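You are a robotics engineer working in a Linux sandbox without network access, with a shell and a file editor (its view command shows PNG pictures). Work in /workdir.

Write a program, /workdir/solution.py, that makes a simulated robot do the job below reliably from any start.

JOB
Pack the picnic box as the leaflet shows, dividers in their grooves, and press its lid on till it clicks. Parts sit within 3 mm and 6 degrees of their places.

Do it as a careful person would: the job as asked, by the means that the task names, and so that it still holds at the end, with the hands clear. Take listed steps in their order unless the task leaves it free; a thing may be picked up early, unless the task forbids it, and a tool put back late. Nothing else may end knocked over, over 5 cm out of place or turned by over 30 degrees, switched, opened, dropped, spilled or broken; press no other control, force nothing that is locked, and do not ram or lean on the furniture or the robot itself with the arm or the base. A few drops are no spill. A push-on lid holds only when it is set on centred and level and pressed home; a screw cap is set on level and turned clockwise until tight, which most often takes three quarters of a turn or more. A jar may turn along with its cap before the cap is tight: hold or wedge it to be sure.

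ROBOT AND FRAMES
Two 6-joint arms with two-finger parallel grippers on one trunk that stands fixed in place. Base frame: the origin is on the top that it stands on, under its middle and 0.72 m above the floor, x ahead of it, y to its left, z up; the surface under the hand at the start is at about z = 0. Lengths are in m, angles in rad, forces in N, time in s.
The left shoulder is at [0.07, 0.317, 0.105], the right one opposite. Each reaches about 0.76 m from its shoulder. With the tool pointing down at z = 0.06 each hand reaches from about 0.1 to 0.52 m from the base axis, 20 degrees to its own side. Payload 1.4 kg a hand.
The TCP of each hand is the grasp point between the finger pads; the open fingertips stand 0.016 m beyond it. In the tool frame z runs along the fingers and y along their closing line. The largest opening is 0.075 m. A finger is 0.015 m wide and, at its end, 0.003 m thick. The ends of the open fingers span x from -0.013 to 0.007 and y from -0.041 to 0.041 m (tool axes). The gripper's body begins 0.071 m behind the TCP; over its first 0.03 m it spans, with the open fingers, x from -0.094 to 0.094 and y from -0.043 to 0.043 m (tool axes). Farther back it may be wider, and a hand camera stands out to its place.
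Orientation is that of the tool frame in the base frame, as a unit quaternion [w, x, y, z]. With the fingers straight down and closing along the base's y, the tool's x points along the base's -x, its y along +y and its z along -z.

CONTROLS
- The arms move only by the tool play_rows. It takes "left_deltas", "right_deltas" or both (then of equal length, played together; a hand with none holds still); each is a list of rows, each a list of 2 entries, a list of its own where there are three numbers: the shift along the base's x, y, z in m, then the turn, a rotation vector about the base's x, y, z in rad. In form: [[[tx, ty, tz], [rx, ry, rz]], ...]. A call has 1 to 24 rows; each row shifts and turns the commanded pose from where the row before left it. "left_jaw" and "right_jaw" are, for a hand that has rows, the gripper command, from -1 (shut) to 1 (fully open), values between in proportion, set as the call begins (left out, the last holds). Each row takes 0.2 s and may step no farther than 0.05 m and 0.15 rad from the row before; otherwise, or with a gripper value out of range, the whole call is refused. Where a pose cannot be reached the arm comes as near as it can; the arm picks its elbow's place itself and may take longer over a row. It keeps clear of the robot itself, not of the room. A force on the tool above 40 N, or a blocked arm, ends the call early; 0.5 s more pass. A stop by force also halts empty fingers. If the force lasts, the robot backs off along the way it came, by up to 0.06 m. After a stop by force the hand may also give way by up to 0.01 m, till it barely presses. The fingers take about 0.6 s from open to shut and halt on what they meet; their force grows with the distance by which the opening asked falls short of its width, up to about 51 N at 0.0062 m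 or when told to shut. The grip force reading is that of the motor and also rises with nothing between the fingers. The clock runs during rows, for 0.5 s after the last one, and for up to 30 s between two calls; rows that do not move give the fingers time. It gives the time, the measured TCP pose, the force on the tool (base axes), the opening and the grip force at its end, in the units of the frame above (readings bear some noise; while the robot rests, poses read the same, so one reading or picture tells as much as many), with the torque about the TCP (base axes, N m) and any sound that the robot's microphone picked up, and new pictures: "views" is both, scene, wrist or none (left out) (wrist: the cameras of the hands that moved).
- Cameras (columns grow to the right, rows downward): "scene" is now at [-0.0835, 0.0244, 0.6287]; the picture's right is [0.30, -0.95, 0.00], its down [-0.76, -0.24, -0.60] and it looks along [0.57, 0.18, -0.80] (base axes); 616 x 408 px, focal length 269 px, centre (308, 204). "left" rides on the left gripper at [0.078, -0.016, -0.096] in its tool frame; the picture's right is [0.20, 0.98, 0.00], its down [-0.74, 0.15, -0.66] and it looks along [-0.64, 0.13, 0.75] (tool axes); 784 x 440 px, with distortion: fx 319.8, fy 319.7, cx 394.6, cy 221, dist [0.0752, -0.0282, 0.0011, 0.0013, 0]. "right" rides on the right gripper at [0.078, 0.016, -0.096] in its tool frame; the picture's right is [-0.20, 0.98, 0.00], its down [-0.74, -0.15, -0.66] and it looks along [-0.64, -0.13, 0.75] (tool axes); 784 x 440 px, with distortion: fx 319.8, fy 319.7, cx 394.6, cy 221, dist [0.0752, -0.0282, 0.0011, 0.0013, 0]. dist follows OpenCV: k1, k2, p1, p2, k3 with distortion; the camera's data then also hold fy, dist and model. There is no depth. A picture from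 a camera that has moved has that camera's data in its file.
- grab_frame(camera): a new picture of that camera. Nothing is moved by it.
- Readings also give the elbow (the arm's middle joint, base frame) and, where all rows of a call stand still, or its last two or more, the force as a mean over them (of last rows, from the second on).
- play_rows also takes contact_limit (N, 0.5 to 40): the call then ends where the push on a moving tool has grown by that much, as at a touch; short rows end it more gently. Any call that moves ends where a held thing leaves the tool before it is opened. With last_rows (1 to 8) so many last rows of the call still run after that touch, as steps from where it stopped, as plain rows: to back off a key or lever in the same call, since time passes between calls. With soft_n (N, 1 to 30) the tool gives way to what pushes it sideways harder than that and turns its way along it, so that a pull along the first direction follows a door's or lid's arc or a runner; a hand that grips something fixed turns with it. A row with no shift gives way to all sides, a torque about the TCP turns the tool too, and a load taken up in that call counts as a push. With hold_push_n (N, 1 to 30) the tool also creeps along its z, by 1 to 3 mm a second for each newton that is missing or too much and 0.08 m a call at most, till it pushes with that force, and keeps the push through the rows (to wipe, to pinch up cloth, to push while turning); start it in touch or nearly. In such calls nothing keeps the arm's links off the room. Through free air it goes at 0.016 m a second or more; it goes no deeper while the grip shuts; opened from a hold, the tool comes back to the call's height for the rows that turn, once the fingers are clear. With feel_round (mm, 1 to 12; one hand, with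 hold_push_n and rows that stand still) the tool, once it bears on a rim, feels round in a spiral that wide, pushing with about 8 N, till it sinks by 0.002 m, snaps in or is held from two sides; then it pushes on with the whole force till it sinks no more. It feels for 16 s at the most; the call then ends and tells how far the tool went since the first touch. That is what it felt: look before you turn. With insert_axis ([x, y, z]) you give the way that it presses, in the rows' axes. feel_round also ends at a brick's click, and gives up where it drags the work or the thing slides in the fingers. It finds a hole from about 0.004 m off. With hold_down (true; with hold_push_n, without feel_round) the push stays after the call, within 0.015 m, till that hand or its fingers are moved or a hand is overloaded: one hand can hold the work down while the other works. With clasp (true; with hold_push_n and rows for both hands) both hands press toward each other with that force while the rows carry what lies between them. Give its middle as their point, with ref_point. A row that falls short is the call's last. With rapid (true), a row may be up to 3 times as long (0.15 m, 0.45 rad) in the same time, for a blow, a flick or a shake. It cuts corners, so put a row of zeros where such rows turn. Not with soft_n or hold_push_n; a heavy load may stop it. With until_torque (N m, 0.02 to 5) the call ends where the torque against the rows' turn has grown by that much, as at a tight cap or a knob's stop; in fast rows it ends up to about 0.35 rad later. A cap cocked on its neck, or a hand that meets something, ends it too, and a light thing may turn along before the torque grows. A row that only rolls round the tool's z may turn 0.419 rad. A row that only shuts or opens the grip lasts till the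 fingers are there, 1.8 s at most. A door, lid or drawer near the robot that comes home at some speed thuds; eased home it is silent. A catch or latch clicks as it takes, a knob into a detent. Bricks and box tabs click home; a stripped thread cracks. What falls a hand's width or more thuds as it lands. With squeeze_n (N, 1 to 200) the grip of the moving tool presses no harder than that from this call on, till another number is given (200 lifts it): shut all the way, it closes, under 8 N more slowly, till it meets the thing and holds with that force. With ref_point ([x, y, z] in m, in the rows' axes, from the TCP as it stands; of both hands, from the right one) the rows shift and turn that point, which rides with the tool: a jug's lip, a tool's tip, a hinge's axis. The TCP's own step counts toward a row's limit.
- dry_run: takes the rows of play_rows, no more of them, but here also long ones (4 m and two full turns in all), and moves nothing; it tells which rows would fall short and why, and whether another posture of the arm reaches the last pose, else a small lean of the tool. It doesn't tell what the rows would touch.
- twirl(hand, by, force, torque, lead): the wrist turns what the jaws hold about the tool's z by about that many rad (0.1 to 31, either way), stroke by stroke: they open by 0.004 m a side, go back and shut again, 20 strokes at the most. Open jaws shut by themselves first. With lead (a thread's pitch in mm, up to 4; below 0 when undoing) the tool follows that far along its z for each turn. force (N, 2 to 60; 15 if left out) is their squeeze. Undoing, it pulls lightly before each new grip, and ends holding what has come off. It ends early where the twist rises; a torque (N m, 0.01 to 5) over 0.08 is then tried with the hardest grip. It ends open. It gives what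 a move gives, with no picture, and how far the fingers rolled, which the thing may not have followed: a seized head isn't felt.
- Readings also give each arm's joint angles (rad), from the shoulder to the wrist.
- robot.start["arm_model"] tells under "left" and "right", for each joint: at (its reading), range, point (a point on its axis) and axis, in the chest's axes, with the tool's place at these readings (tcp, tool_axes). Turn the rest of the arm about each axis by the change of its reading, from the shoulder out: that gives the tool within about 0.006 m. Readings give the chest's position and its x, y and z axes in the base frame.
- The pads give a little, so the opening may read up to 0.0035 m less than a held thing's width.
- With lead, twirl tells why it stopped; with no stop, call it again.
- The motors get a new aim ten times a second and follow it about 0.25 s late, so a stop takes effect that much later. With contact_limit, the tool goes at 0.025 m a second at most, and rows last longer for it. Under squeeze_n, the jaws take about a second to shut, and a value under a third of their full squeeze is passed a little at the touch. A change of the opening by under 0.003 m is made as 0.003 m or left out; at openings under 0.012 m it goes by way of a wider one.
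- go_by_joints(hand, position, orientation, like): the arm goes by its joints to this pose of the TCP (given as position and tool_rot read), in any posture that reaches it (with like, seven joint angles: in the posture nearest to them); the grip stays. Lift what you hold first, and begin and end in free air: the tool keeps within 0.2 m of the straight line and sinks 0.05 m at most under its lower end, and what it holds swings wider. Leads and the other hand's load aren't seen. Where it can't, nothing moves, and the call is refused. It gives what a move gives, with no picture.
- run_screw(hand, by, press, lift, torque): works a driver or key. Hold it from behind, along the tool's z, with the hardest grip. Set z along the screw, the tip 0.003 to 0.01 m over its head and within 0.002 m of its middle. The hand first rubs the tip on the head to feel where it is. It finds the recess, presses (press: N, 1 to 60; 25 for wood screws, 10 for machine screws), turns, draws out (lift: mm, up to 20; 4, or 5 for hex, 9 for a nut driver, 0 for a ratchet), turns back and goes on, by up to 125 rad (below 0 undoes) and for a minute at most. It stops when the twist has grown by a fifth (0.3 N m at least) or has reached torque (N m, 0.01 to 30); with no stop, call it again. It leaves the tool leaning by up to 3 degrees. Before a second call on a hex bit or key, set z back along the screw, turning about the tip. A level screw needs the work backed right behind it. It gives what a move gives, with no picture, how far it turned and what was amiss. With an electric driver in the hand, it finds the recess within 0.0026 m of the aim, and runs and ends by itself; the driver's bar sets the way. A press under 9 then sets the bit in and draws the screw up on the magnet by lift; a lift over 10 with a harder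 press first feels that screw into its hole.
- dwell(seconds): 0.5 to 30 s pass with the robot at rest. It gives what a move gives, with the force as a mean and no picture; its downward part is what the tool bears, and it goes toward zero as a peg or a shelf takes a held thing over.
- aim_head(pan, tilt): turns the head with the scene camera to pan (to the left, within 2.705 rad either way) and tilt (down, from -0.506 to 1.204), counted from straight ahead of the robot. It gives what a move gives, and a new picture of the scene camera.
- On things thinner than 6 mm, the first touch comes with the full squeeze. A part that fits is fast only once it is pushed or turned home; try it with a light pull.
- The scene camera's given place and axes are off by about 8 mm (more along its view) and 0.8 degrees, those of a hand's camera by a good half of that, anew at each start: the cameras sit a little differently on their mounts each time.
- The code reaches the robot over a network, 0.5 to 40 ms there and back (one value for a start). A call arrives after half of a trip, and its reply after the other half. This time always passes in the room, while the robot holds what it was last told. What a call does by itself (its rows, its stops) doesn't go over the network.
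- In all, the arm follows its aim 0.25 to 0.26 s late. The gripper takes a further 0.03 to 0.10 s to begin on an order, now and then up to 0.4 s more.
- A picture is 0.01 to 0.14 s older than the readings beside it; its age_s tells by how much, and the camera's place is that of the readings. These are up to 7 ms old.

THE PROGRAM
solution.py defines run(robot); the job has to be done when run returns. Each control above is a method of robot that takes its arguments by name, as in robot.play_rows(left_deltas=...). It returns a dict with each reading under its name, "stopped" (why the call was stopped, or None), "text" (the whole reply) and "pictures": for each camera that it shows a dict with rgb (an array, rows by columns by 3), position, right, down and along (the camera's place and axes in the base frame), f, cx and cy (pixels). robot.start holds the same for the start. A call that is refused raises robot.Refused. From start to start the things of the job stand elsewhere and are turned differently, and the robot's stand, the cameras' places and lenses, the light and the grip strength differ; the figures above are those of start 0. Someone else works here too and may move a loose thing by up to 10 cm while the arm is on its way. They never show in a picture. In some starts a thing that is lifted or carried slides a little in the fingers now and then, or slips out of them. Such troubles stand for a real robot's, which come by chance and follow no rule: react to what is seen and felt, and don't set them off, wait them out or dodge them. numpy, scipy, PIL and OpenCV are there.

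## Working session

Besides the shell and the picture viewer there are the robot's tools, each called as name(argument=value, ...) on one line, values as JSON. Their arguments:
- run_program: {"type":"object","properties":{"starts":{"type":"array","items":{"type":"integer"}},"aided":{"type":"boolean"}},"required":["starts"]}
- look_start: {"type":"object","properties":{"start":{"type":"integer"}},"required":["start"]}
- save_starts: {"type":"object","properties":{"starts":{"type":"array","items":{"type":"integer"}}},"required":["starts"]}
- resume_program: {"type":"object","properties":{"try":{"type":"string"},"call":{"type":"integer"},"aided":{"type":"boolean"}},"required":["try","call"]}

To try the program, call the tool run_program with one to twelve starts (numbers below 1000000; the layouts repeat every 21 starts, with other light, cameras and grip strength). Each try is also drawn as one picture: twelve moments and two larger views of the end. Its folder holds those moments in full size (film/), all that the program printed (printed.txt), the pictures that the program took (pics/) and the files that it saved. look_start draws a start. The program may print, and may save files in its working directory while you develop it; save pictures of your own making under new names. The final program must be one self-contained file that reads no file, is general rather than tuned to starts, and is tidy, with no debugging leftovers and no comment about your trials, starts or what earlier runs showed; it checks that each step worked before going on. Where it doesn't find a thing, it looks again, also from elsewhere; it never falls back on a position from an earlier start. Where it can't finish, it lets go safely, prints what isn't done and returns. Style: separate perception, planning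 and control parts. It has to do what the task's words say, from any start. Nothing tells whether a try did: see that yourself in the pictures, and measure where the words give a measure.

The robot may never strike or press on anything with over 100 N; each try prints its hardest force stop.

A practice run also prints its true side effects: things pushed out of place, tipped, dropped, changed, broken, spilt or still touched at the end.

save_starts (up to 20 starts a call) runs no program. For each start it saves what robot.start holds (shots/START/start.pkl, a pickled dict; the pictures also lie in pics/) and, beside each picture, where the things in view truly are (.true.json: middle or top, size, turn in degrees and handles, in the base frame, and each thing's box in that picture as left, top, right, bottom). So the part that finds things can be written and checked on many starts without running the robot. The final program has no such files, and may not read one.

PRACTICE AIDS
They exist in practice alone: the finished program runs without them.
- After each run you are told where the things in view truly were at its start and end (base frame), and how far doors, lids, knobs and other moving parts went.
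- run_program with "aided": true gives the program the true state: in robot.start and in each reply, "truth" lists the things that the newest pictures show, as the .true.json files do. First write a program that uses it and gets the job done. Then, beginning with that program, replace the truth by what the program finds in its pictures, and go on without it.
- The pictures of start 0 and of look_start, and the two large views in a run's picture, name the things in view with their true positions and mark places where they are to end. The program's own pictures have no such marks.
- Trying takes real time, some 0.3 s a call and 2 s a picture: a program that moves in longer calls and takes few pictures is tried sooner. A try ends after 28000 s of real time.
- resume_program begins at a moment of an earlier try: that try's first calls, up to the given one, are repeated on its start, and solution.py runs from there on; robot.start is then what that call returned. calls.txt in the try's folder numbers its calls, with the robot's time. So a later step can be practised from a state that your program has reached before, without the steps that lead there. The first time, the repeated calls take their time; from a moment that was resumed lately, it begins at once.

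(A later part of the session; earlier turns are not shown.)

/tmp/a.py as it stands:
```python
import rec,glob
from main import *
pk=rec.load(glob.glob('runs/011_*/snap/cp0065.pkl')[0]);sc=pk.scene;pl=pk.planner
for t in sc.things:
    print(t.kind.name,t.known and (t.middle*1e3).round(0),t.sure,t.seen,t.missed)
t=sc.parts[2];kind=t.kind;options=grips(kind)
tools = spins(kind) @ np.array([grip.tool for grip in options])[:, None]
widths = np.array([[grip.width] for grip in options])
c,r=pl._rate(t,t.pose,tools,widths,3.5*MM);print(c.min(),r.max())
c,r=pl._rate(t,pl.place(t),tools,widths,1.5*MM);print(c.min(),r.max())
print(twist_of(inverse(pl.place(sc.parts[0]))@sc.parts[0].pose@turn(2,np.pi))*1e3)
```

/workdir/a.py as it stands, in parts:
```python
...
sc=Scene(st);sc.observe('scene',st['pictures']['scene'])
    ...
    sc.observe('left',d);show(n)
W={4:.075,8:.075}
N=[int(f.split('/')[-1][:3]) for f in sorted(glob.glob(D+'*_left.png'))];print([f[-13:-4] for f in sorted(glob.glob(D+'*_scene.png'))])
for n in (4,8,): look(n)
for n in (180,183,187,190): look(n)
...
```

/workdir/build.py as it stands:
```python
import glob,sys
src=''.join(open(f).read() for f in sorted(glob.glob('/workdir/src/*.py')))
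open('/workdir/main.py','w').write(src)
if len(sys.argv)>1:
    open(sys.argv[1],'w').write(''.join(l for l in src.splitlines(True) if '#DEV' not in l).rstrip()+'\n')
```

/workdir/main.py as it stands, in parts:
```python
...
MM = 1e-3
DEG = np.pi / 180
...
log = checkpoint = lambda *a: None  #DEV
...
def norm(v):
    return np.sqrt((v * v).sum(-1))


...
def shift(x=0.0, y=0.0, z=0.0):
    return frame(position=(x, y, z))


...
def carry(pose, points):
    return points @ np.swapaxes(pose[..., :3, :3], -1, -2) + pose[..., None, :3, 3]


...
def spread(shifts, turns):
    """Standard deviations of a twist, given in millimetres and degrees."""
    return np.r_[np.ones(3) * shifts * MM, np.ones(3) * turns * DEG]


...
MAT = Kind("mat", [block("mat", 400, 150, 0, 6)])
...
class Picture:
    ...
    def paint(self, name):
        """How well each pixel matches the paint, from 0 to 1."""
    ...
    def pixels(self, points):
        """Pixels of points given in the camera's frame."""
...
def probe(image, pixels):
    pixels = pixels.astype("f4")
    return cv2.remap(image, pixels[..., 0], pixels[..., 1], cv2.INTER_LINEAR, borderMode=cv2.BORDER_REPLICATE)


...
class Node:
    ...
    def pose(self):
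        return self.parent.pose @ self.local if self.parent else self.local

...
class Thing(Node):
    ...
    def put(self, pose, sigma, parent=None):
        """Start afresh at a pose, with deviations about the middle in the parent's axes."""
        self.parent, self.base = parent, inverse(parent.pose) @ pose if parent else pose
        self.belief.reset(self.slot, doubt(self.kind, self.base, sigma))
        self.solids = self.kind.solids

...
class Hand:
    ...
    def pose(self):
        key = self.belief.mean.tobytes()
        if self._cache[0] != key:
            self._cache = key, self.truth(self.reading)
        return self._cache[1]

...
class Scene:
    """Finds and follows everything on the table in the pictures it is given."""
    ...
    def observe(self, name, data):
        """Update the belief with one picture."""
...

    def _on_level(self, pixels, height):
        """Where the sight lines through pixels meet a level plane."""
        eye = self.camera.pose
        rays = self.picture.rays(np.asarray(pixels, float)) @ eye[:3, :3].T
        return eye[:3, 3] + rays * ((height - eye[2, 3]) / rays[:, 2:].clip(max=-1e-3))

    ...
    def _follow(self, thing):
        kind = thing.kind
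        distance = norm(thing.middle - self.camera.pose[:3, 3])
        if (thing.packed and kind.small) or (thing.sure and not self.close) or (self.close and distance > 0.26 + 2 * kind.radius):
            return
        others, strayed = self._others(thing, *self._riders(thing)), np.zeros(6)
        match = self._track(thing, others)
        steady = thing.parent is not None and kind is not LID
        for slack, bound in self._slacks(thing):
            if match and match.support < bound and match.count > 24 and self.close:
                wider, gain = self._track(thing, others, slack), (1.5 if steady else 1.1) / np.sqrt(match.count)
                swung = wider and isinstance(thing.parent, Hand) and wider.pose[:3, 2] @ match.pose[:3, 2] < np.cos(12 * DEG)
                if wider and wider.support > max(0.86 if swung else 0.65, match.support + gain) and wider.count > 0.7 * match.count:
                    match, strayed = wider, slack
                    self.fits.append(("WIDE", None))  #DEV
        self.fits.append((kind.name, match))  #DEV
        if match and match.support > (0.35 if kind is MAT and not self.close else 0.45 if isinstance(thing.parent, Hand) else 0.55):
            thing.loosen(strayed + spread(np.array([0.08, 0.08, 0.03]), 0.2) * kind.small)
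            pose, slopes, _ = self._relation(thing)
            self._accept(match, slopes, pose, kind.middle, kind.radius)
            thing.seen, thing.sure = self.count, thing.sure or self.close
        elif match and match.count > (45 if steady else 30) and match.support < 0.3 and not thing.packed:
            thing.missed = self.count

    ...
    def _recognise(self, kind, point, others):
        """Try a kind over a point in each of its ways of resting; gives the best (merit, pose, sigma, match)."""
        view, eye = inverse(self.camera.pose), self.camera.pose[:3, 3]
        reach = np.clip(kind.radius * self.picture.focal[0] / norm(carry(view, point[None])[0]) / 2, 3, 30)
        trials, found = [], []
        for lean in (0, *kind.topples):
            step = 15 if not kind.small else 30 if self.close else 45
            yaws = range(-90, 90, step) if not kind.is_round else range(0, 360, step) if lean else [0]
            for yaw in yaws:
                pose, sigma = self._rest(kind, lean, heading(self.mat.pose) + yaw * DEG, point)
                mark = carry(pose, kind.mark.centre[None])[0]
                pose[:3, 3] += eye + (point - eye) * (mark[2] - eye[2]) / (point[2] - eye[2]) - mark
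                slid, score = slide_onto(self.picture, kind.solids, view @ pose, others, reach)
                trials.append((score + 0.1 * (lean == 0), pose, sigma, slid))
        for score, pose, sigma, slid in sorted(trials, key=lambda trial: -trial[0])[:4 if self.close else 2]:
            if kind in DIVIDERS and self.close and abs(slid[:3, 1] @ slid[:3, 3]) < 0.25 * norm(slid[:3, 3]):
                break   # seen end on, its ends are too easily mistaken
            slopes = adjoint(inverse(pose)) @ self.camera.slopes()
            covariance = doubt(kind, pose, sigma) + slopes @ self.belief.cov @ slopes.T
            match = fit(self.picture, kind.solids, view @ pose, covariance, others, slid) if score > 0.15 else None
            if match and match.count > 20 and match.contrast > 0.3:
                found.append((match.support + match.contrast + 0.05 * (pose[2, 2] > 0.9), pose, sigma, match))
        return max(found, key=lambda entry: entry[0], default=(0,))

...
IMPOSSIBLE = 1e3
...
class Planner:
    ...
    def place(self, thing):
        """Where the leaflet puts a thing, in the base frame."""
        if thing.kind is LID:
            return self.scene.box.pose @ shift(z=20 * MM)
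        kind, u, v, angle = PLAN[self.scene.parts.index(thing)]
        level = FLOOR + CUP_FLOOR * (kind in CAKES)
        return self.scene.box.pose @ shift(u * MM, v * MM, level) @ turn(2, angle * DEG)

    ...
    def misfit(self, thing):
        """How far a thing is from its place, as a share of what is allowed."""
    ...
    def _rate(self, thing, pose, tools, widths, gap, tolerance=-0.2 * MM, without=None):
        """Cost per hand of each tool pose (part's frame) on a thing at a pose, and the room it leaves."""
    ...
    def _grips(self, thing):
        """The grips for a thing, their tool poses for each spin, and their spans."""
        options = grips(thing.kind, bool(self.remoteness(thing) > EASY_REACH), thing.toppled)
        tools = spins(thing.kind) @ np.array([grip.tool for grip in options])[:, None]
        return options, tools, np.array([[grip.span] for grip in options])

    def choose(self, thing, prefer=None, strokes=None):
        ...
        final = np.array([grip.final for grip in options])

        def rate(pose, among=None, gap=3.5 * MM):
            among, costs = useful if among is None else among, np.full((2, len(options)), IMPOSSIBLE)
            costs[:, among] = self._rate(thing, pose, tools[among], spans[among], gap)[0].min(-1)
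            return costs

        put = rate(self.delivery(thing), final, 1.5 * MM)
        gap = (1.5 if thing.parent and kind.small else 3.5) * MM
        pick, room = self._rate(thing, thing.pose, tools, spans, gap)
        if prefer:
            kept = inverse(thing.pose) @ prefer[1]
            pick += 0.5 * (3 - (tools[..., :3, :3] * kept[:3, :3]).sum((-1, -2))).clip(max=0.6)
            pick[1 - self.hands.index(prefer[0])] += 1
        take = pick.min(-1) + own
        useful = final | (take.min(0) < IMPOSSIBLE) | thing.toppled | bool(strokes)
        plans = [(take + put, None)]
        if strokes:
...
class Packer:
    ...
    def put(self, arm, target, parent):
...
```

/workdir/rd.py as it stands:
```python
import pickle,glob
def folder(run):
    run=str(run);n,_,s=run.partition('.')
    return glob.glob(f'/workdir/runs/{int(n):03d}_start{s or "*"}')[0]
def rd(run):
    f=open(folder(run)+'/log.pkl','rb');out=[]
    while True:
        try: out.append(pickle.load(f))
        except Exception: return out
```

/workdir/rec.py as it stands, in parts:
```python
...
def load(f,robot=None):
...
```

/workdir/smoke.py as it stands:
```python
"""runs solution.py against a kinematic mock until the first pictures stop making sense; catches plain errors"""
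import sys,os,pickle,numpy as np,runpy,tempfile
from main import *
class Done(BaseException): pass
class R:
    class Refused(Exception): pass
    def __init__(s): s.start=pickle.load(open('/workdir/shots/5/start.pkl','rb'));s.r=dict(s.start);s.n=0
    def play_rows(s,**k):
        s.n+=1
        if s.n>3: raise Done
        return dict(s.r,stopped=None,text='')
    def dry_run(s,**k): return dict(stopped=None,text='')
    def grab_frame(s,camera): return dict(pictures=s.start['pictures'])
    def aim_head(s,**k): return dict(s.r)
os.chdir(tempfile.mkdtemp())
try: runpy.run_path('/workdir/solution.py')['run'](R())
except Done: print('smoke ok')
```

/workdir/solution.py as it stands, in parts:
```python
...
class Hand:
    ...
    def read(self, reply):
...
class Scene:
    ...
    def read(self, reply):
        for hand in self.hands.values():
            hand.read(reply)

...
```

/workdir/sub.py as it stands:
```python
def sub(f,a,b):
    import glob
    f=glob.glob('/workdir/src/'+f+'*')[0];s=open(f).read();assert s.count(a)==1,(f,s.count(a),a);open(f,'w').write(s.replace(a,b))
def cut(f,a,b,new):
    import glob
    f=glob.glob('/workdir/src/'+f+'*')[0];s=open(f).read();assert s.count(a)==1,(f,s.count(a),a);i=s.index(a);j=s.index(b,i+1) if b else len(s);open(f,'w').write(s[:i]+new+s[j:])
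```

```bash
cd /workdir && sed -n '/^PAINTS/,/^}/p' src/b_parts.py; cat t_scene.py; ls shots | tr '\n' ' '; python3 - <<'E'
import cv2,numpy as np
D='runs/043_start207/pics/'
a=[cv2.imread(D+n) for n in('233_left.png','236_left.png','183_left.png')]
s=cv2.imread(D+'000_scene.png')
s=cv2.resize(s,(784,440*1),interpolation=cv2.INTER_CUBIC)
cv2.imwrite('v/a.png',np.vstack([np.hstack([s,a[2]]),np.hstack(a[:2])]))
E
```

```text
PAINTS = {
    "mat": (None, (-0.6, -0.45, 0.2, 0.33), (0.15, 0.25, 0.85, 1.0)),
    "paper": (None, (-0.3, -0.2, 0.25, 0.38), (0.4, 0.55, 2, 3)),
    "rice": (None, (-0.3, -0.2, 0.36, 0.5), (0.3, 0.45, 2, 3)),
    "grey": (None, (-0.6, -0.4, 0.5, 1.0), (-1, 0, 0.33, 0.48)),
    "dark": (None, None, (-1, 0, 0.2, 0.32)),
    "yellow": ((31, 37, 58, 66), (0.5, 0.68, 2, 3), (0.12, 0.22, 2, 3)),
    "shell": ((28, 35, 58, 68), (0.22, 0.45, 2, 3), (0.12, 0.22, 2, 3)),
    "rim": ((25, 33, 60, 75), (0.12, 0.5, 2, 3), (0.2, 0.32, 2, 3)),
    "orange": ((12, 18, 29, 34), (0.62, 0.76, 2, 3), (0.15, 0.28, 2, 3)),
    "red": ((-20, -10, 12, 19), (0.5, 0.64, 2, 3), (0.1, 0.2, 2, 3)),
    "pink": ((-30, -15, 14, 23), (0.15, 0.25, 0.56, 0.68), (0.14, 0.28, 2, 3)),
    "lime": ((55, 63, 90, 105), (0.25, 0.38, 0.8, 0.95), (0.1, 0.2, 2, 3)),
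    "green": ((58, 68, 125, 140), (0.35, 0.52, 2, 3), (0.06, 0.12, 0.65, 0.85)),
    "teal": ((140, 150, 180, 190), (-3, -2, -0.45, -0.3), (0.08, 0.15, 0.7, 0.9)),
    "blue": ((180, 195, 235, 250), (-3, -2, -0.28, -0.15), (0.05, 0.1, 0.55, 0.7)),
}
from main import *
import pickle,glob,time,json,sys
from mont import mont
from viz import draw
np.set_printoptions(linewidth=200,suppress=True,precision=1)
ims=[];lab=[]
NAME={'roll':'seaweed rice roll','blue cup':'fluted cup','red cup':'fluted cup','pink cake':'rice cake','green cake':'rice cake','omelette':'omelette slice','bottle':'sauce bottle','lid':'snap lid'}
for d in (['shots/'+a for a in sys.argv[1:]] or sorted(glob.glob('shots/*'),key=lambda s:int(s[6:]))):
    st=pickle.load(open(d+'/start.pkl','rb'));sc=Scene(st);t=time.time();sc.observe('scene',st['pictures']['scene']);t=time.time()-t
    tr=[th for th in json.load(open(d+'/pics/000_scene.true.json'))['things'] if 'size' in th];o='';errs=[]
    straight=st['left_position'][0]>.3
    tr+=[dict(name='box',centre=[.36,-.102,.019] if straight else [.394,.239,.019],yaw=-90 if straight else -135),dict(name='mat',centre=[.35,-.03,.003] if straight else [.438,.297,.003],yaw=-90 if straight else -135)]
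    if sc.mat.known:
        X=shift(*tr[-1]['centre'][:2])@turn(2,tr[-1]['yaw']*DEG)@inverse(sc.mat.pose);o+=' (%.0f)'%(norm(X[:3,:3]@sc.mat.middle+X[:3,3]-sc.mat.middle)*1e3)
    for th in [sc.mat,sc.box,*sc.parts,sc.lid]:
        c=[x for x in tr if x['name']==NAME.get(th.kind.name,th.kind.name)]
        if not th.known: o+=f' -{th.kind.name}';continue
        if not c: o+=f' ?{th.kind.name}';continue
        mid=carry(X,th.middle[None])[0];x=min(c,key=lambda x:norm(np.array(x['centre'])-mid));e=norm(np.array(x['centre'])-mid)*1e3;errs.append(e)
        dy=(heading(th.pose)/DEG-x['yaw']+90)%180-90 if th.kind.radius>.035 else 0
        if e>10 or abs(dy)>6: o+=f' !{th.kind.name}({e:.0f},{dy:.0f})'
        else: tr.remove(x)
    print(d[6:],f'{t:.1f}s err {np.median(errs or [0]):.1f}',o,'| left:',[x['name'][-5:] for x in tr if 'box' in x and x['name'] in NAME.values()]);ims.append(draw(sc,1.5));lab.append(d)
mont(ims[:4],'v/a.png',2,1,labels=lab)
0 1 10 11 12 13 14 15 16 17 18 19 2 20 21 22 23 24 25 26 27 28 29 3 30 31 32 33 38 4 42 47 5 52 59 6 63 7 8 9 
```

View /workdir/v/a.png

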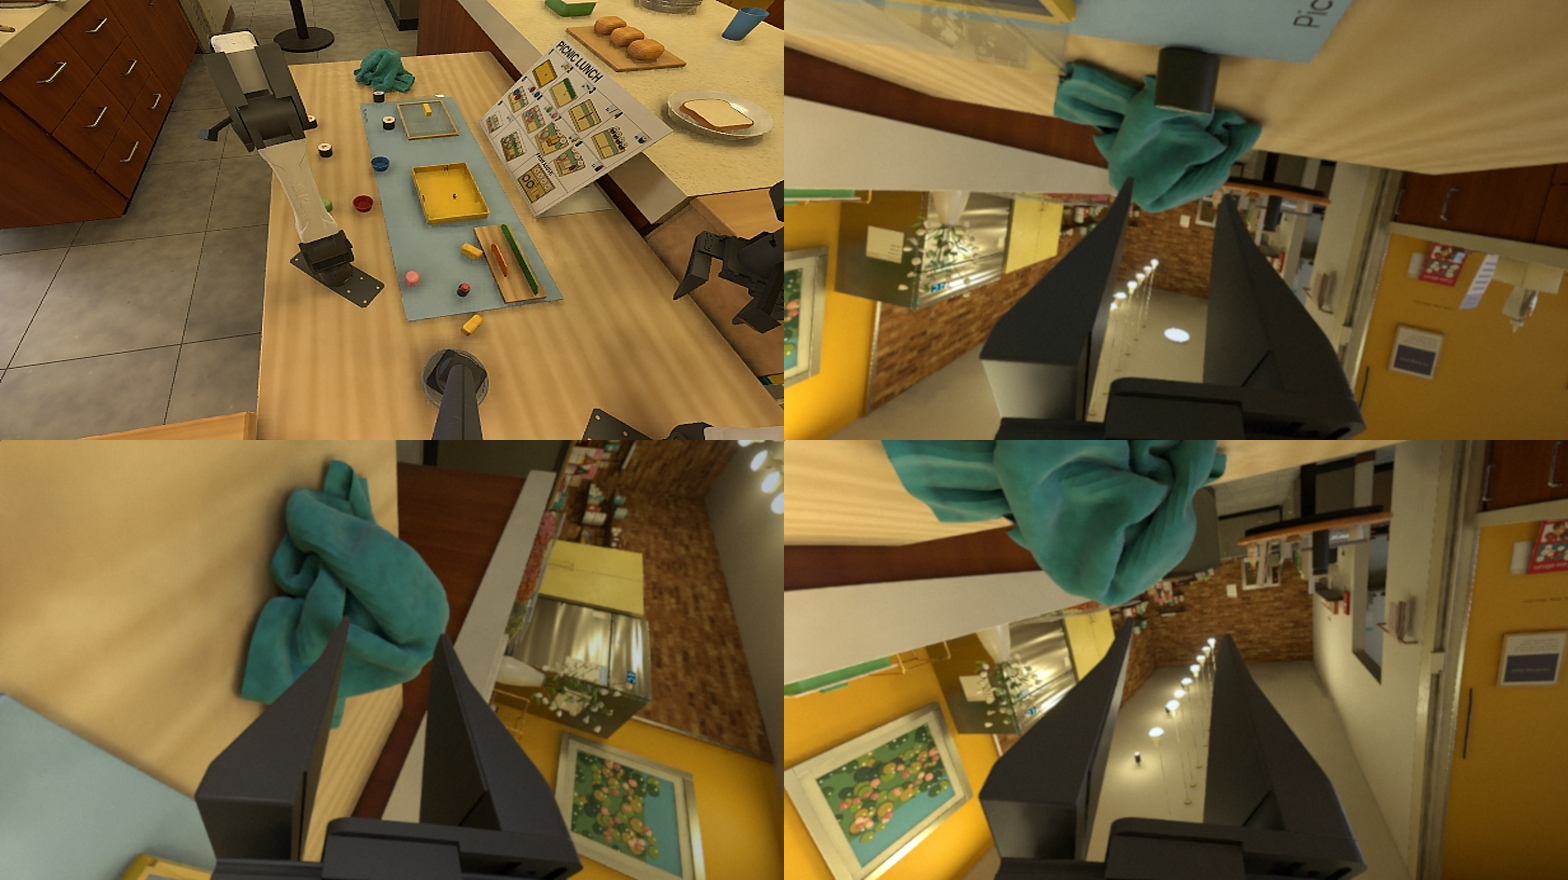

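```bash
cd /workdir && cp -r src src_bak6 && python3 - <<'E'
from sub import *
sub('d','''    def _on_level(self, pixels, height):''','''    def _is_cloth(self, kind, pose):
        """Whether what looks like a small part at a pose (camera frame) is a fold of the cloth."""
        body = carry(pose, kind.middle + 0.8 * (kind.points - kind.middle))
        near = kind.small and self.cloth.known and norm(carry(self.camera.pose, body).mean(0) - self.cloth.middle) < 0.15
        log("   teal", probe(self.picture.paint("teal"), self.picture.pixels(body)[None]).mean(), kind.name, carry(self.camera.pose, body).mean(0) * 1e3) if near else 0  #DEV
        return near and probe(self.picture.paint("teal"), self.picture.pixels(body)[None]).mean() > 0.2

    def _on_level(self, pixels, height):''')
sub('d','''            if match and match.count > 20 and match.contrast > 0.3:''','''            if match and match.count > 20 and match.contrast > 0.3 and not self._is_cloth(kind, match.pose):''')
sub('d','''        if match and match.support > (0.35 if kind is MAT''','''        if match and not thing.handled and self._is_cloth(kind, match.pose):
            thing.missed = self.count
        elif match and match.support > (0.35 if kind is MAT''')
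E
python3 build.py; grep -n "def log" -A6 main.py | head -20
sed -i 's/for n in (4,8,)/for n in (4,7,)/; s/W={4:.075,8:.075}/W={4:.075,7:.075}/' a.py
cat > b.py <<'E'
import main,pickle,glob,sys
from main import *
np.set_printoptions(linewidth=200,suppress=True,precision=0)
for d in sorted(glob.glob('shots/*'),key=lambda s:int(s[6:])):
    out=[]
    main.log=lambda *a:out.append(a)
    st=pickle.load(open(d+'/start.pkl','rb'));sc=Scene(st);sc.observe('scene',st['pictures']['scene'])
    if out: print(d,[(round(float(a[1]),2),a[2],a[3].round().tolist()) for a in out if 'teal' in a[0]][:5])
E
(python3 b.py > e.txt 2>&1 &) ; sed -i 's/^from main import \*/import main\nfrom main import *\nmain.log=lambda *a:print(*a)/' a.py; timeout 200 python3 a.py; sleep 20; cat e.txt
```

```text
   teal 0.6275025 roll [763.4 744.3  18.1]
0 [((682, 642, 21), 0, 0), ((566, 522, 24), 0, 0), ((367, 588, 18), 0, 0), ((393, 428, 26), 0, 0)] ['roll found 1.94 1.00/22 c0.94', 'roll found 1.82 1.00/25 c0.82', 'roll found 1.78 1.00/25 c0.78', 'roll found 1.15 0.85/26 c0.31']
cloth [832.9 727.6  22.5]
['000_scene']
4 [((674, 650, 21), 0, 0), ((559, 529, 24), 0, 0), ((359, 593, 18), 0, 0), ((387, 433, 26), 0, 0)] []
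7 [((673, 651, 21), 0, 0), ((559, 530, 24), 0, 0), ((359, 594, 18), 0, 0), ((387, 433, 26), 0, 0)] []
180 [((682, 655, 15), 0, 0), ((559, 529, 24), 0, 0), ((360, 593, 18), 0, 0), ((387, 433, 26), 0, 0)] ['roll found 1.06 0.69/52 c0.37']
183 [((676, 652, 19), 1, 0), ((559, 529, 24), 0, 0), ((360, 593, 18), 0, 0), ((387, 433, 26), 0, 0)] ['roll found 1.61 0.90/82 c0.65']
187 [((675, 652, 19), 1, 0), ((559, 530, 24), 0, 0), ((359, 593, 18), 0, 0), ((387, 433, 26), 0, 0)] ['roll 0.89/92 c0.55']
190 [((674, 652, 19), 1, 0), ((559, 530, 24), 0, 0), ((359, 593, 18), 0, 0), ((387, 433, 26), 0, 0)] ['roll 0.68/80 c0.22']
233 [((674, 652, 19), 1, 1), ((559, 530, 24), 0, 0), ((359, 594, 18), 0, 0), ((387, 434, 26), 0, 0)] ['roll 0.05/79 c-0.02']
236 [((674, 652, 19), 1, 1), ((559, 530, 24), 0, 0), ((359, 594, 18), 0, 0), ((387, 434, 26), 0, 0)] []
```

```bash
cd /workdir && cat e.txt; sed -n 95,182p src/b_parts.py; grep -n "^FINGER" -A12 src/b_parts.py; cat e.py | head -40; cat rec.py | head -60
```

```text
def block(paint, hx, hy, low, high, corner=0.0, edge=0.0, **more):
    """A box or cylinder whose top and bottom edges are rounded by edge."""
    arc = [(edge * (1 - np.cos(a)), edge * (1 - np.sin(a))) for a in np.linspace(0, np.pi / 2, 4 if edge else 1)]
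    rows = [(low + up, cut) for up, cut in arc] + [(high - up, cut) for up, cut in arc[::-1]]
    return Solid(paint, [(z, hx - cut, hy - cut, max(corner - cut, 0)) for z, cut in rows], **more)


def lathe(paint, profile, **more):
    return Solid(paint, [(z, r, r, r) for z, r in profile], **more)


@dataclass(eq=False)
class Kind:
    """A sort of thing. Its origin is the middle of its foot; a flat one is held across its y axis."""
    name: str
    solids: list
    is_round: bool = False
    topples: tuple = ()     # angles about its y axis at which it can also rest
    bites: tuple = ()       # heights in mm at which the pads may take it, the best first
    squeeze: float = 0.0    # grip force in N; soft food has none set, and is held by a slight dent

    def __post_init__(self):
        self.points = np.vstack([s.points for s in self.solids])
        self.half = self.points.max(0)[:2]
        self.height = self.points[:, 2].max()
        self.middle = np.array([0, 0, self.height / 2])
        self.radius = norm(self.points - self.middle).max()
        self.flip = shift(*self.middle) @ turn(1, np.pi) @ shift(*-self.middle)
        self.small = self.radius < 35 * MM
        self.mark = max(self.solids, key=lambda s: (s.paint in PAINTS, s.high[2]))    # the piece it is spotted by


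def divider(name, paint, half):
    layers = [(0, half, 0.6, 0), (0.9, half, 1.4, 0), (21.2, half, 1.4, 0), (34, half - 11.9, 1.4, 0)]
    return Kind(name, [Solid(paint, layers, gloss=0.4)], bites=(22, 26), squeeze=40)


def cup(name, paint):
    flutes, floor = lathe("clear", [(0, 17), (23, 22.4)], wall=4), lathe("floor", [(0.5, 16), (1.5, 16)])
    return Kind(name, [lathe(paint, [(0, 18), (22.7, 23.3)], wall=1.1), flutes, floor], True, bites=(14, 18), squeeze=4)


def cake(name, paint):
    profile = [(0, 12.5), (1, 13.4), (5, 14.3), (12, 14.9), (20, 14.6), (24.9, 14), (27.8, 12.6), (29.75, 10.2), (30.75, 4)]
    return Kind(name, [lathe(paint, profile)], True, (90,), (17, 22, 24, 25.5))


def lid_rim():
    """Four bars, each the hull of the skirt that goes over the box and the flange that rests on it."""
    section = [(0, 0, 1.5), (6, 0, 5.6), (8.2, 0, 5.6), (9, 1.2, 5.6)]
    bars = []
    for side in (-1, 1):
        bars.append(Solid("rim", [(z, 96.7, (b - a) / 2, 0, 0, side * (72.7 - (a + b) / 2)) for z, a, b in section]))
        bars.append(Solid("rim", [(z, (b - a) / 2, 70.9, 0, side * (98.9 - (a + b) / 2), 0) for z, a, b in section]))
    return bars


# Pieces painted "plain" or "floor" hide what lies behind them but are not fitted; "clear" ones are only obstacles.
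MAT = Kind("mat", [block("mat", 400, 150, 0, 6)])
LEAFLET = Kind("leaflet", [block("paper", 209, 1, 0, 297)])
RACK = Kind("rack", [block("plain", 102, 42, 0, 12)])
CLOTH = Kind("cloth", [block("clear", 65, 65, 0, 45, 65, 20)], True)
RIBS = [(89.6, 19, 2.4, 4.5), (-89.6, 19, 2.4, 4.5), (15.8, 12.2, 4.5, 2.8), (15.8, -63.5, 4.5, 2.5)]
SHELL = [(0.8, 2.5), (1.1, 1.4), (1.9, 0.6), (3, 0.3), (25, 0), (25.5, 0.15), (25.85, 0.5), (26, 1)]      # (z, inset)
BOX = Kind("box", [Solid("yellow", [(z, 95 - k, 69 - k, 6 - k) for z, k in SHELL], wall=3), block("floor", 91, 65, 0, 4)]
           + [block("floor", hx, hy, 3, 25, at=(x, y)) for x, y, hx, hy in RIBS])
LID = Kind("lid", [block("yellow", 25, 8, 30.8, 49, 3.2, 3.2), *lid_rim(), block("clear", 96, 70, 9, 31)],
           bites=(40, 43, 45.5), squeeze=45)
LONG_DIVIDER, SHORT_DIVIDER = divider("long divider", "green", 91.5), divider("short divider", "orange", 41)
ROLL = Kind("roll", [block("dark", 17.85, 17.85, 0, 29.75, 17.85, 0.4, capped=True), lathe("rice", [(29.65, 16.9), (29.75, 16.9)])],
            True, (90,), (17, 21, 23, 25))
BLUE_CUP, RED_CUP = cup("blue cup", "blue"), cup("red cup", "red")
PINK_CAKE, GREEN_CAKE = cake("pink cake", "pink"), cake("green cake", "lime")
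OMELETTE = Kind("omelette", [block("yellow", 9.55, 21.1, 0, 29, 5, 4.8, blends=True)], False, (90,), (16, 20, 23))
BOTTLE = Kind("bottle", [lathe("dark", [(0, 9.2), (1.1, 10.3), (26, 10.3), (28, 8)]),
                         lathe("red", [(28, 6.9), (38, 6.9), (39, 6)])], True, (90,), (18, 22), 10)
TRUNK = Kind("trunk", [block("mat", 50, 50, 0, 45, 50), block("plain", 35, 35, 45, 60, 8), block("clear", 42, 42, 45, 90, 42),
                       Solid("plain", [(60, 25, 25, 20, 0, 0), (500, 18, 18, 5, -110, 0)]), block("clear", 26, 26, 90, 600, 26)])
FOOT = [block("clear", 64, 64, 0, 150, 64), block("clear", 45, 105, 0, 8)]
COUNTER = block("clear", 1200, 300, 0, 210, at=(0, 660))    # the kitchen units behind the table, in the mat's frame
FLOOR, CUP_FLOOR = 4 * MM, 4 * MM
LID_HOLLOW = np.array([93, 67]) * MM
DIVIDERS, CAKES = (LONG_DIVIDER, SHORT_DIVIDER), (PINK_CAKE, GREEN_CAKE)
RACK_FLOOR = 9 * MM
AROUND_MAT = np.mgrid[-0.45:0.46:0.03, -0.3:0.19:0.03, 0.02:0.03].reshape(3, -1).T     # where parts are looked for

190:FINGER = np.array([(-62, -92, 7, 3.2, 24), (-47, -64, 7, 3.3, 23), (-32.4, -48, 5.7, 2.1, 16.9),
191-                   (-11.5, -29, 5.7, 0.7, 8), (2, -16.5, 5.7, -0.1, 5.5), (15.8, -3.2, 5.7, -0.1, 2.8)])
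192-PALM = block("plain", 50, 46, -95, -62, at=(-45, 0))
193-LIMBS = [(1, block("plain", 33, 33, -50, 200, 33)), (1, block("plain", 50, 50, 170, 310, 50)),       # (link, piece)
194-         (2, block("plain", 50, 50, -50, 290, 50)), (3, block("plain", 60, 60, -110, 50, 60)),
195-         (5, block("plain", 90, 50, -110, 0, 20, at=(-70, 0)))]
196-OPEN = 75 * MM
197-BITE = np.array([-1.3, 0, 10.5]) * MM   # the spot on the pads that is brought to a part
198:FINGERTIP = np.array([-3.2, 0, 15.8]) * MM
199-
200-
201-def finger_solids(width):
202-    solids = []
203-    for side in (-1, 1):
204-        rows = [(z, (front - back) / 2, (outer - inner) / 2, 0, (front + back) / 2,
205-                 side * (outer + inner + width / MM) / 2) for z, back, front, inner, outer in FINGER]
206-        solids += [Solid("grey" if low[0] > -40 else "plain", (low, high)) for low, high in zip(rows, rows[1:])]
207-    return solids + [PALM]
208-
209-
210-HANDS = ("left", "right")
from sub import *
sub('e','''        useful = final | (take.min(0) < IMPOSSIBLE) | thing.toppled
''','''        useful = final | (take.min(0) < IMPOSSIBLE) | thing.toppled | bool(strokes)
''')
sub('e','''            plans = [(take + rate(stroke[0]) + rate(stroke[-1]), thing.pose, stroke) for stroke in strokes]
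''','''            sweeps = [rate(stroke[0]) + rate(stroke[-1]) for stroke in strokes]
            plans = [(take + sweep, thing.pose, stroke) for sweep, stroke in zip(sweeps, strokes)]
            for standing, _, _ in self._stops(thing) if (take + sweeps).min() >= IMPOSSIBLE else ():
                upright = rate(standing)
                plans.append((take + upright + (upright + own + sweeps).min(), standing))
''')
sub('f','''        arm, stroke, seen = self.arms[lid.parent], self.move.stroke, thing.middle
''','''        arm, stroke, seen = self.arms[lid.parent], self.move.stroke, thing.middle
        if stroke is None:      # the lid has to stand elsewhere first
            return
''')
sub('f','''        if not self.scene.shows(thing) and self.unseen < 2:
''','''        if not self.scene.shows(thing) and self.unseen < 2 and (parent or thing.kind is not LID):
''')
"""dev recorder: logs calls, snapshots the scene before each observe, checkpoints the packer."""
import pickle,io,os,time,sys,numpy as np
import main as M,cv2
cv2.setNumThreads(1)
np.set_printoptions(linewidth=200,suppress=True,precision=1)
SHARED={n:v for n,v in vars(M).items() if isinstance(v,(M.Kind,M.Solid))}
for n,v in list(SHARED.items()):
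    if isinstance(v,M.Kind):
        SHARED[n+'.solids']=v.solids
IDS={id(v):n for n,v in SHARED.items()}
class P(pickle.Pickler):
    def persistent_id(s,o):
        if id(o) in IDS: return IDS[id(o)]
        if isinstance(o,Rec): return 'robot'
        if isinstance(o,(M.Picture,M.Match)): return 'none'
class U(pickle.Unpickler):
    robot=None
    def persistent_load(s,k): return s.robot if k=='robot' else None if k=='none' else SHARED[k]
def save(o,f):
    with open(f,'wb') as h: P(h,4).dump(o)
def load(f,robot=None):
    u=U(open(f,'rb'));u.robot=robot;o=u.load()
    sc=o[0] if isinstance(o,tuple) else o.scene
    for h in sc.hands.values(): h.solids=M.finger_solids(h.width)
    for t in sc.things:
        t.solids=t.kind.solids;t.__dict__.setdefault('reversal',0.);t.__dict__.setdefault('handled',t.parent is not None)
    if not hasattr(sc,'trunk'): sc.trunk=M.Thing(sc.belief,M.TRUNK);sc.trunk.put(np.eye(4),M.spread(20,.01));sc.things.append(sc.trunk)
    sc.__dict__.setdefault('hints',{});sc.__dict__.setdefault('unsearched',np.ones(len(M.AROUND_MAT)))
    return o
EVENTS=('take','leave','jostle','lose','refute')
class Abort(Exception): pass
class Rec:
    setbacks=0;limit=99;calls=99999
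    def __init__(s,robot,n=0):
        s.r=robot;s.start=robot.start;s.Refused=robot.Refused;s.n=n;s.clock=0;s.depth=0;os.makedirs('snap',exist_ok=True);s.f=open('log.pkl','wb');s.truth=robot.start.get('truth');s.keep('start',{},robot.start)
    def keep(s,name,kw,r):
        q={k:v for k,v in r.items() if k!='pictures'};pickle.dump((s.n,name,kw,q),s.f);s.f.flush();s.clock=r.get('clock',s.clock);s.truth=r.get('truth',s.truth)
    def __getattr__(s,name):
        def call(**kw):
            r=getattr(s.r,name)(**kw);s.n+=1;s.keep(name,kw,r);return r
        return call
def install(rec):
    out=open('dev.txt','w');t0=time.time()
    def log(*a):
        print(f'{rec.n:4d} {rec.clock:6.1f} {time.time()-t0:5.0f}',*a,file=out,flush=True)
        rec.setbacks+=a[0]=='SETBACK'
        if a[0]=='=== ' and (rec.setbacks>=rec.limit or rec.n>rec.calls): raise Abort
    M.log=log
    obs=M.Scene.observe
    def observe(sc,name,data):
        save((sc,name,data,rec.truth),f'snap/{rec.n:04d}{name[0]}.pkl');t=time.process_time();obs(sc,name,data)
        log('  look',name,f'{time.process_time()-t:.1f}s',' | '.join(f'{k[:16]} {m.support:.2f}/{m.count}' if m else k for k,m in sc.fits if m or k=='WIDE'))
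    M.Scene.observe=observe
    for nm in EVENTS:
        def wrap(nm,f):
            def g(sc,*a):
                rec.depth+=1
                if rec.depth==1: pickle.dump((rec.n,'event',nm,[('T',sc.things.index(x)) if isinstance(x,M.Thing) else ('H',x.name) if isinstance(x,M.Hand) else ('V',x) for x in a]),rec.f)
                try: return f(sc,*a)
                finally: rec.depth-=1
```

```bash
cd /workdir && cat > e.py <<'E'
import rec,sys,time
from main import *
np.set_printoptions(linewidth=200,suppress=True,precision=1)
p=rec.load('runs/042_start162/snap/cp0462.pkl');p=p[0] if isinstance(p,tuple) else p
sc,pl=p.scene,p.planner
for t in sc.parts: t.put(pl.place(t),spread(.3,.3),sc.box)
for i in (2,3,4,5,6,8,10,11,12):
    t=sc.parts[i];row=[]
    for mag in (3.5,5.5) if i<6 else (3.5,):
      for a in range(0,360,45):
        d=sc.box.pose[:3,:3]@np.array([np.cos(a*DEG),np.sin(a*DEG),0])*mag*MM
        t.put(shift(*d)@pl.place(t),spread(.3,.3),sc.box)
        o,tools,spans=pl._grips(t)
        c,room=pl._rate(t,t.pose,tools,spans,1.5*MM,tolerance=9*MM)
        ok=c.min(0)<IMPOSSIBLE
        row.append('%4.1f'%(room[ok].max()*1e3) if ok.any() else '  - ')
      row.append('|')
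    t.put(pl.place(t),spread(.3,.3),sc.box)
    print(i,t.kind.name[:6].ljust(6),*row)
E
time python3 e.py; cat e.txt; tail -5 runs/043_start200/calls.txt; grep -c . runs/043_start200/calls.txt
```

```text
2 roll    0.3  0.9  1.5  3.1  2.9  3.0  0.8  0.1 |  0.2  0.8  1.7  2.3  1.9  1.9  1.0 -0.4 |
3 roll    0.8  1.4  1.0  1.4  0.9  0.4  0.8  0.1 |  0.4  0.8  0.8  0.8  0.4 -0.4  1.0 -0.4 |
4 roll    0.8  1.4  1.0  1.4  0.9  0.4  0.8  0.1 |  0.4  0.8  0.8  0.8  0.9  0.9  1.0 -0.4 |
5 roll    2.9  3.1  1.9  1.5  1.3  1.8  2.2  3.0 |  2.0  2.3  1.7  0.8  1.3  1.6  2.2  2.0 |
6 blue c  6.2  5.2  3.8  5.4  6.3  5.0  3.8  5.2 |
8 pink c  1.4  1.4  1.4  1.4  1.4  1.4  1.4  1.4 |
10 omelet  2.0  2.6  4.2  4.7  4.7  4.7  4.2  2.6 |
11 omelet 10.0  9.3  7.3  4.8  4.1  4.8  7.3  9.6 |
12 bottle  2.1  2.7  4.9  6.4  6.3  6.4  4.9  2.7 |
600 816.0 s play_rows
601 817.1 s play_rows
602 817.1 s grab_frame
603 819.7 s play_rows
604 820.8 s play_rows
604
real	1m35.152s
user	1m45.816s
sys	0m2.148s
```

```bash
cd /workdir && python3 - <<'E'
from sub import *
sub('e','''        gap = (1.5 if thing.parent and kind.small else 3.5) * MM
''','''        gap = (3.5 if not (thing.parent and kind.small) else 1.5 if self.misfit(thing) < 1.1 else 0.6) * MM
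''')
E
python3 build.py && pgrep -fa b.py; cat e.txt; cat > c.py <<'E'
import json,glob,cv2,main
from main import *
from rd import rd
np.set_printoptions(linewidth=200,suppress=True,precision=0)
def pic(f):
    d=json.load(open(f+'.json'));d['rgb']=cv2.imread(f+'.png')[...,::-1].copy();return d
import pickle
for d in sorted(glob.glob('shots/*'),key=lambda s:int(s[6:])):
    tr=json.load(open(d+'/pics/000_scene.true.json'))['things']
    cl=[t for t in tr if 'cloth' in t['name'] or 'towel' in t['name']]
    if not cl: continue
    c=np.array(cl[0].get('centre') or cl[0].get('top'))
    ds=sorted((round(norm((np.array(t['centre'])-c)[:2])*1e3),t['name']) for t in tr if 'centre' in t and t is not cl[0])
    print(d,c*1e3,ds[:2])
E
python3 c.py | head -30; time python3 smoke.py 2>&1 | tail -15
```

```text
shots/0 [(0.71, 'roll', [826.0, 680.0, 18.0]), (0.68, 'roll', [816.0, 681.0, 18.0]), (0.63, 'roll', [745.0, 769.0, 18.0]), (0.54, 'roll', [738.0, 771.0, 18.0])]
shots/1 [(0.56, 'roll', [744.0, 769.0, 18.0])]
shots/3 [(0.64, 'roll', [747.0, 764.0, 18.0]), (0.63, 'roll', [823.0, 678.0, 18.0]), (0.62, 'roll', [740.0, 757.0, 19.0])]
shots/4 [(0.57, 'roll', [827.0, 677.0, 18.0]), (0.6, 'roll', [818.0, 692.0, 19.0]), (0.46, 'roll', [746.0, 771.0, 18.0]), (0.23, 'roll', [734.0, 795.0, 19.0]), (0.3, 'blue cup', [744.0, 716.0, 8.0])]
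shots/6 [(0.82, 'roll', [744.0, 771.0, 18.0]), (0.73, 'roll', [734.0, 763.0, 18.0]), (0.76, 'roll', [739.0, 757.0, 18.0])]
shots/8 [(0.81, 'roll', [832.0, 672.0, 18.0])]
shots/9 [(0.59, 'roll', [752.0, 767.0, 18.0]), (0.22, 'roll', [738.0, 790.0, 18.0]), (0.69, 'roll', [830.0, 672.0, 18.0])]
shots/11 [(0.58, 'roll', [740.0, 775.0, 18.0]), (0.59, 'roll', [737.0, 776.0, 18.0]), (0.53, 'roll', [820.0, 682.0, 18.0]), (0.52, 'roll', [731.0, 766.0, 19.0]), (0.53, 'roll', [737.0, 760.0, 19.0])]
shots/12 [(0.63, 'roll', [762.0, 775.0, 18.0]), (0.55, 'roll', [765.0, 771.0, 18.0])]
shots/13 [(0.51, 'roll', [833.0, 681.0, 18.0]), (0.54, 'roll', [752.0, 774.0, 18.0]), (0.47, 'roll', [745.0, 774.0, 18.0])]
shots/15 [(0.62, 'roll', [828.0, 673.0, 18.0]), (0.46, 'roll', [728.0, 757.0, 18.0])]
shots/16 [(0.15, 'roll', [734.0, 787.0, 18.0])]
shots/18 [(0.16, 'roll', [729.0, 791.0, 18.0]), (0.38, 'blue cup', [764.0, 786.0, 9.0])]
shots/20 [(0.53, 'roll', [749.0, 764.0, 18.0])]
shots/21 [(0.16, 'roll', [736.0, 789.0, 18.0])]
shots/22 [(0.28, 'roll', [755.0, 763.0, 17.0])]
shots/23 [(0.55, 'roll', [739.0, 768.0, 18.0]), (0.6, 'roll', [820.0, 683.0, 18.0])]
shots/24 [(0.52, 'roll', [751.0, 757.0, 18.0])]
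shots/27 [(0.67, 'roll', [834.0, 667.0, 18.0]), (0.65, 'roll', [755.0, 762.0, 18.0]), (0.5, 'roll', [739.0, 749.0, 18.0]), (0.43, 'roll', [734.0, 752.0, 18.0])]
shots/28 [(0.65, 'roll', [747.0, 766.0, 18.0]), (0.59, 'roll', [741.0, 768.0, 18.0]), (0.65, 'roll', [827.0, 674.0, 18.0])]
shots/29 [(0.81, 'roll', [814.0, 686.0, 18.0]), (0.68, 'roll', [733.0, 780.0, 18.0]), (0.63, 'roll', [723.0, 767.0, 18.0])]
shots/30 [(0.52, 'roll', [823.0, 670.0, 18.0]), (0.53, 'roll', [818.0, 671.0, 18.0]), (0.53, 'roll', [748.0, 766.0, 18.0])]
shots/32 [(0.5, 'roll', [762.0, 771.0, 18.0]), (0.63, 'roll', [833.0, 676.0, 18.0])]
shots/33 [(0.17, 'roll', [738.0, 795.0, 19.0])]
shots/42 [(0.7, 'roll', [760.0, 746.0, 18.0])]
shots/59 [(0.0, 'roll', [275.0, 359.0, 24.0]), (0.0, 'roll', [275.0, 359.0, 25.0])]
shots/63 [(0.16, 'roll', [748.0, 770.0, 18.0])]
smoke ok
real	0m7.059s
user	0m7.698s
sys	0m0.134s
```

```bash
cd /workdir && python3 - <<'E'
from sub import *
sub('d','''[None]).mean() > 0.2

''','''[None]).mean() > 0.13

''')
E
python3 build.py && python3 smoke.py | tail -3 && python3 build.py solution.py && python3 -c "import ast;ast.parse(open('solution.py').read())" && grep -c -E "DEV|log\(|open\(" solution.py; diff sol_043.py solution.py | grep -c '^[<>]'; cp solution.py sol_044.py
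```

```text
smoke ok
1
26
```

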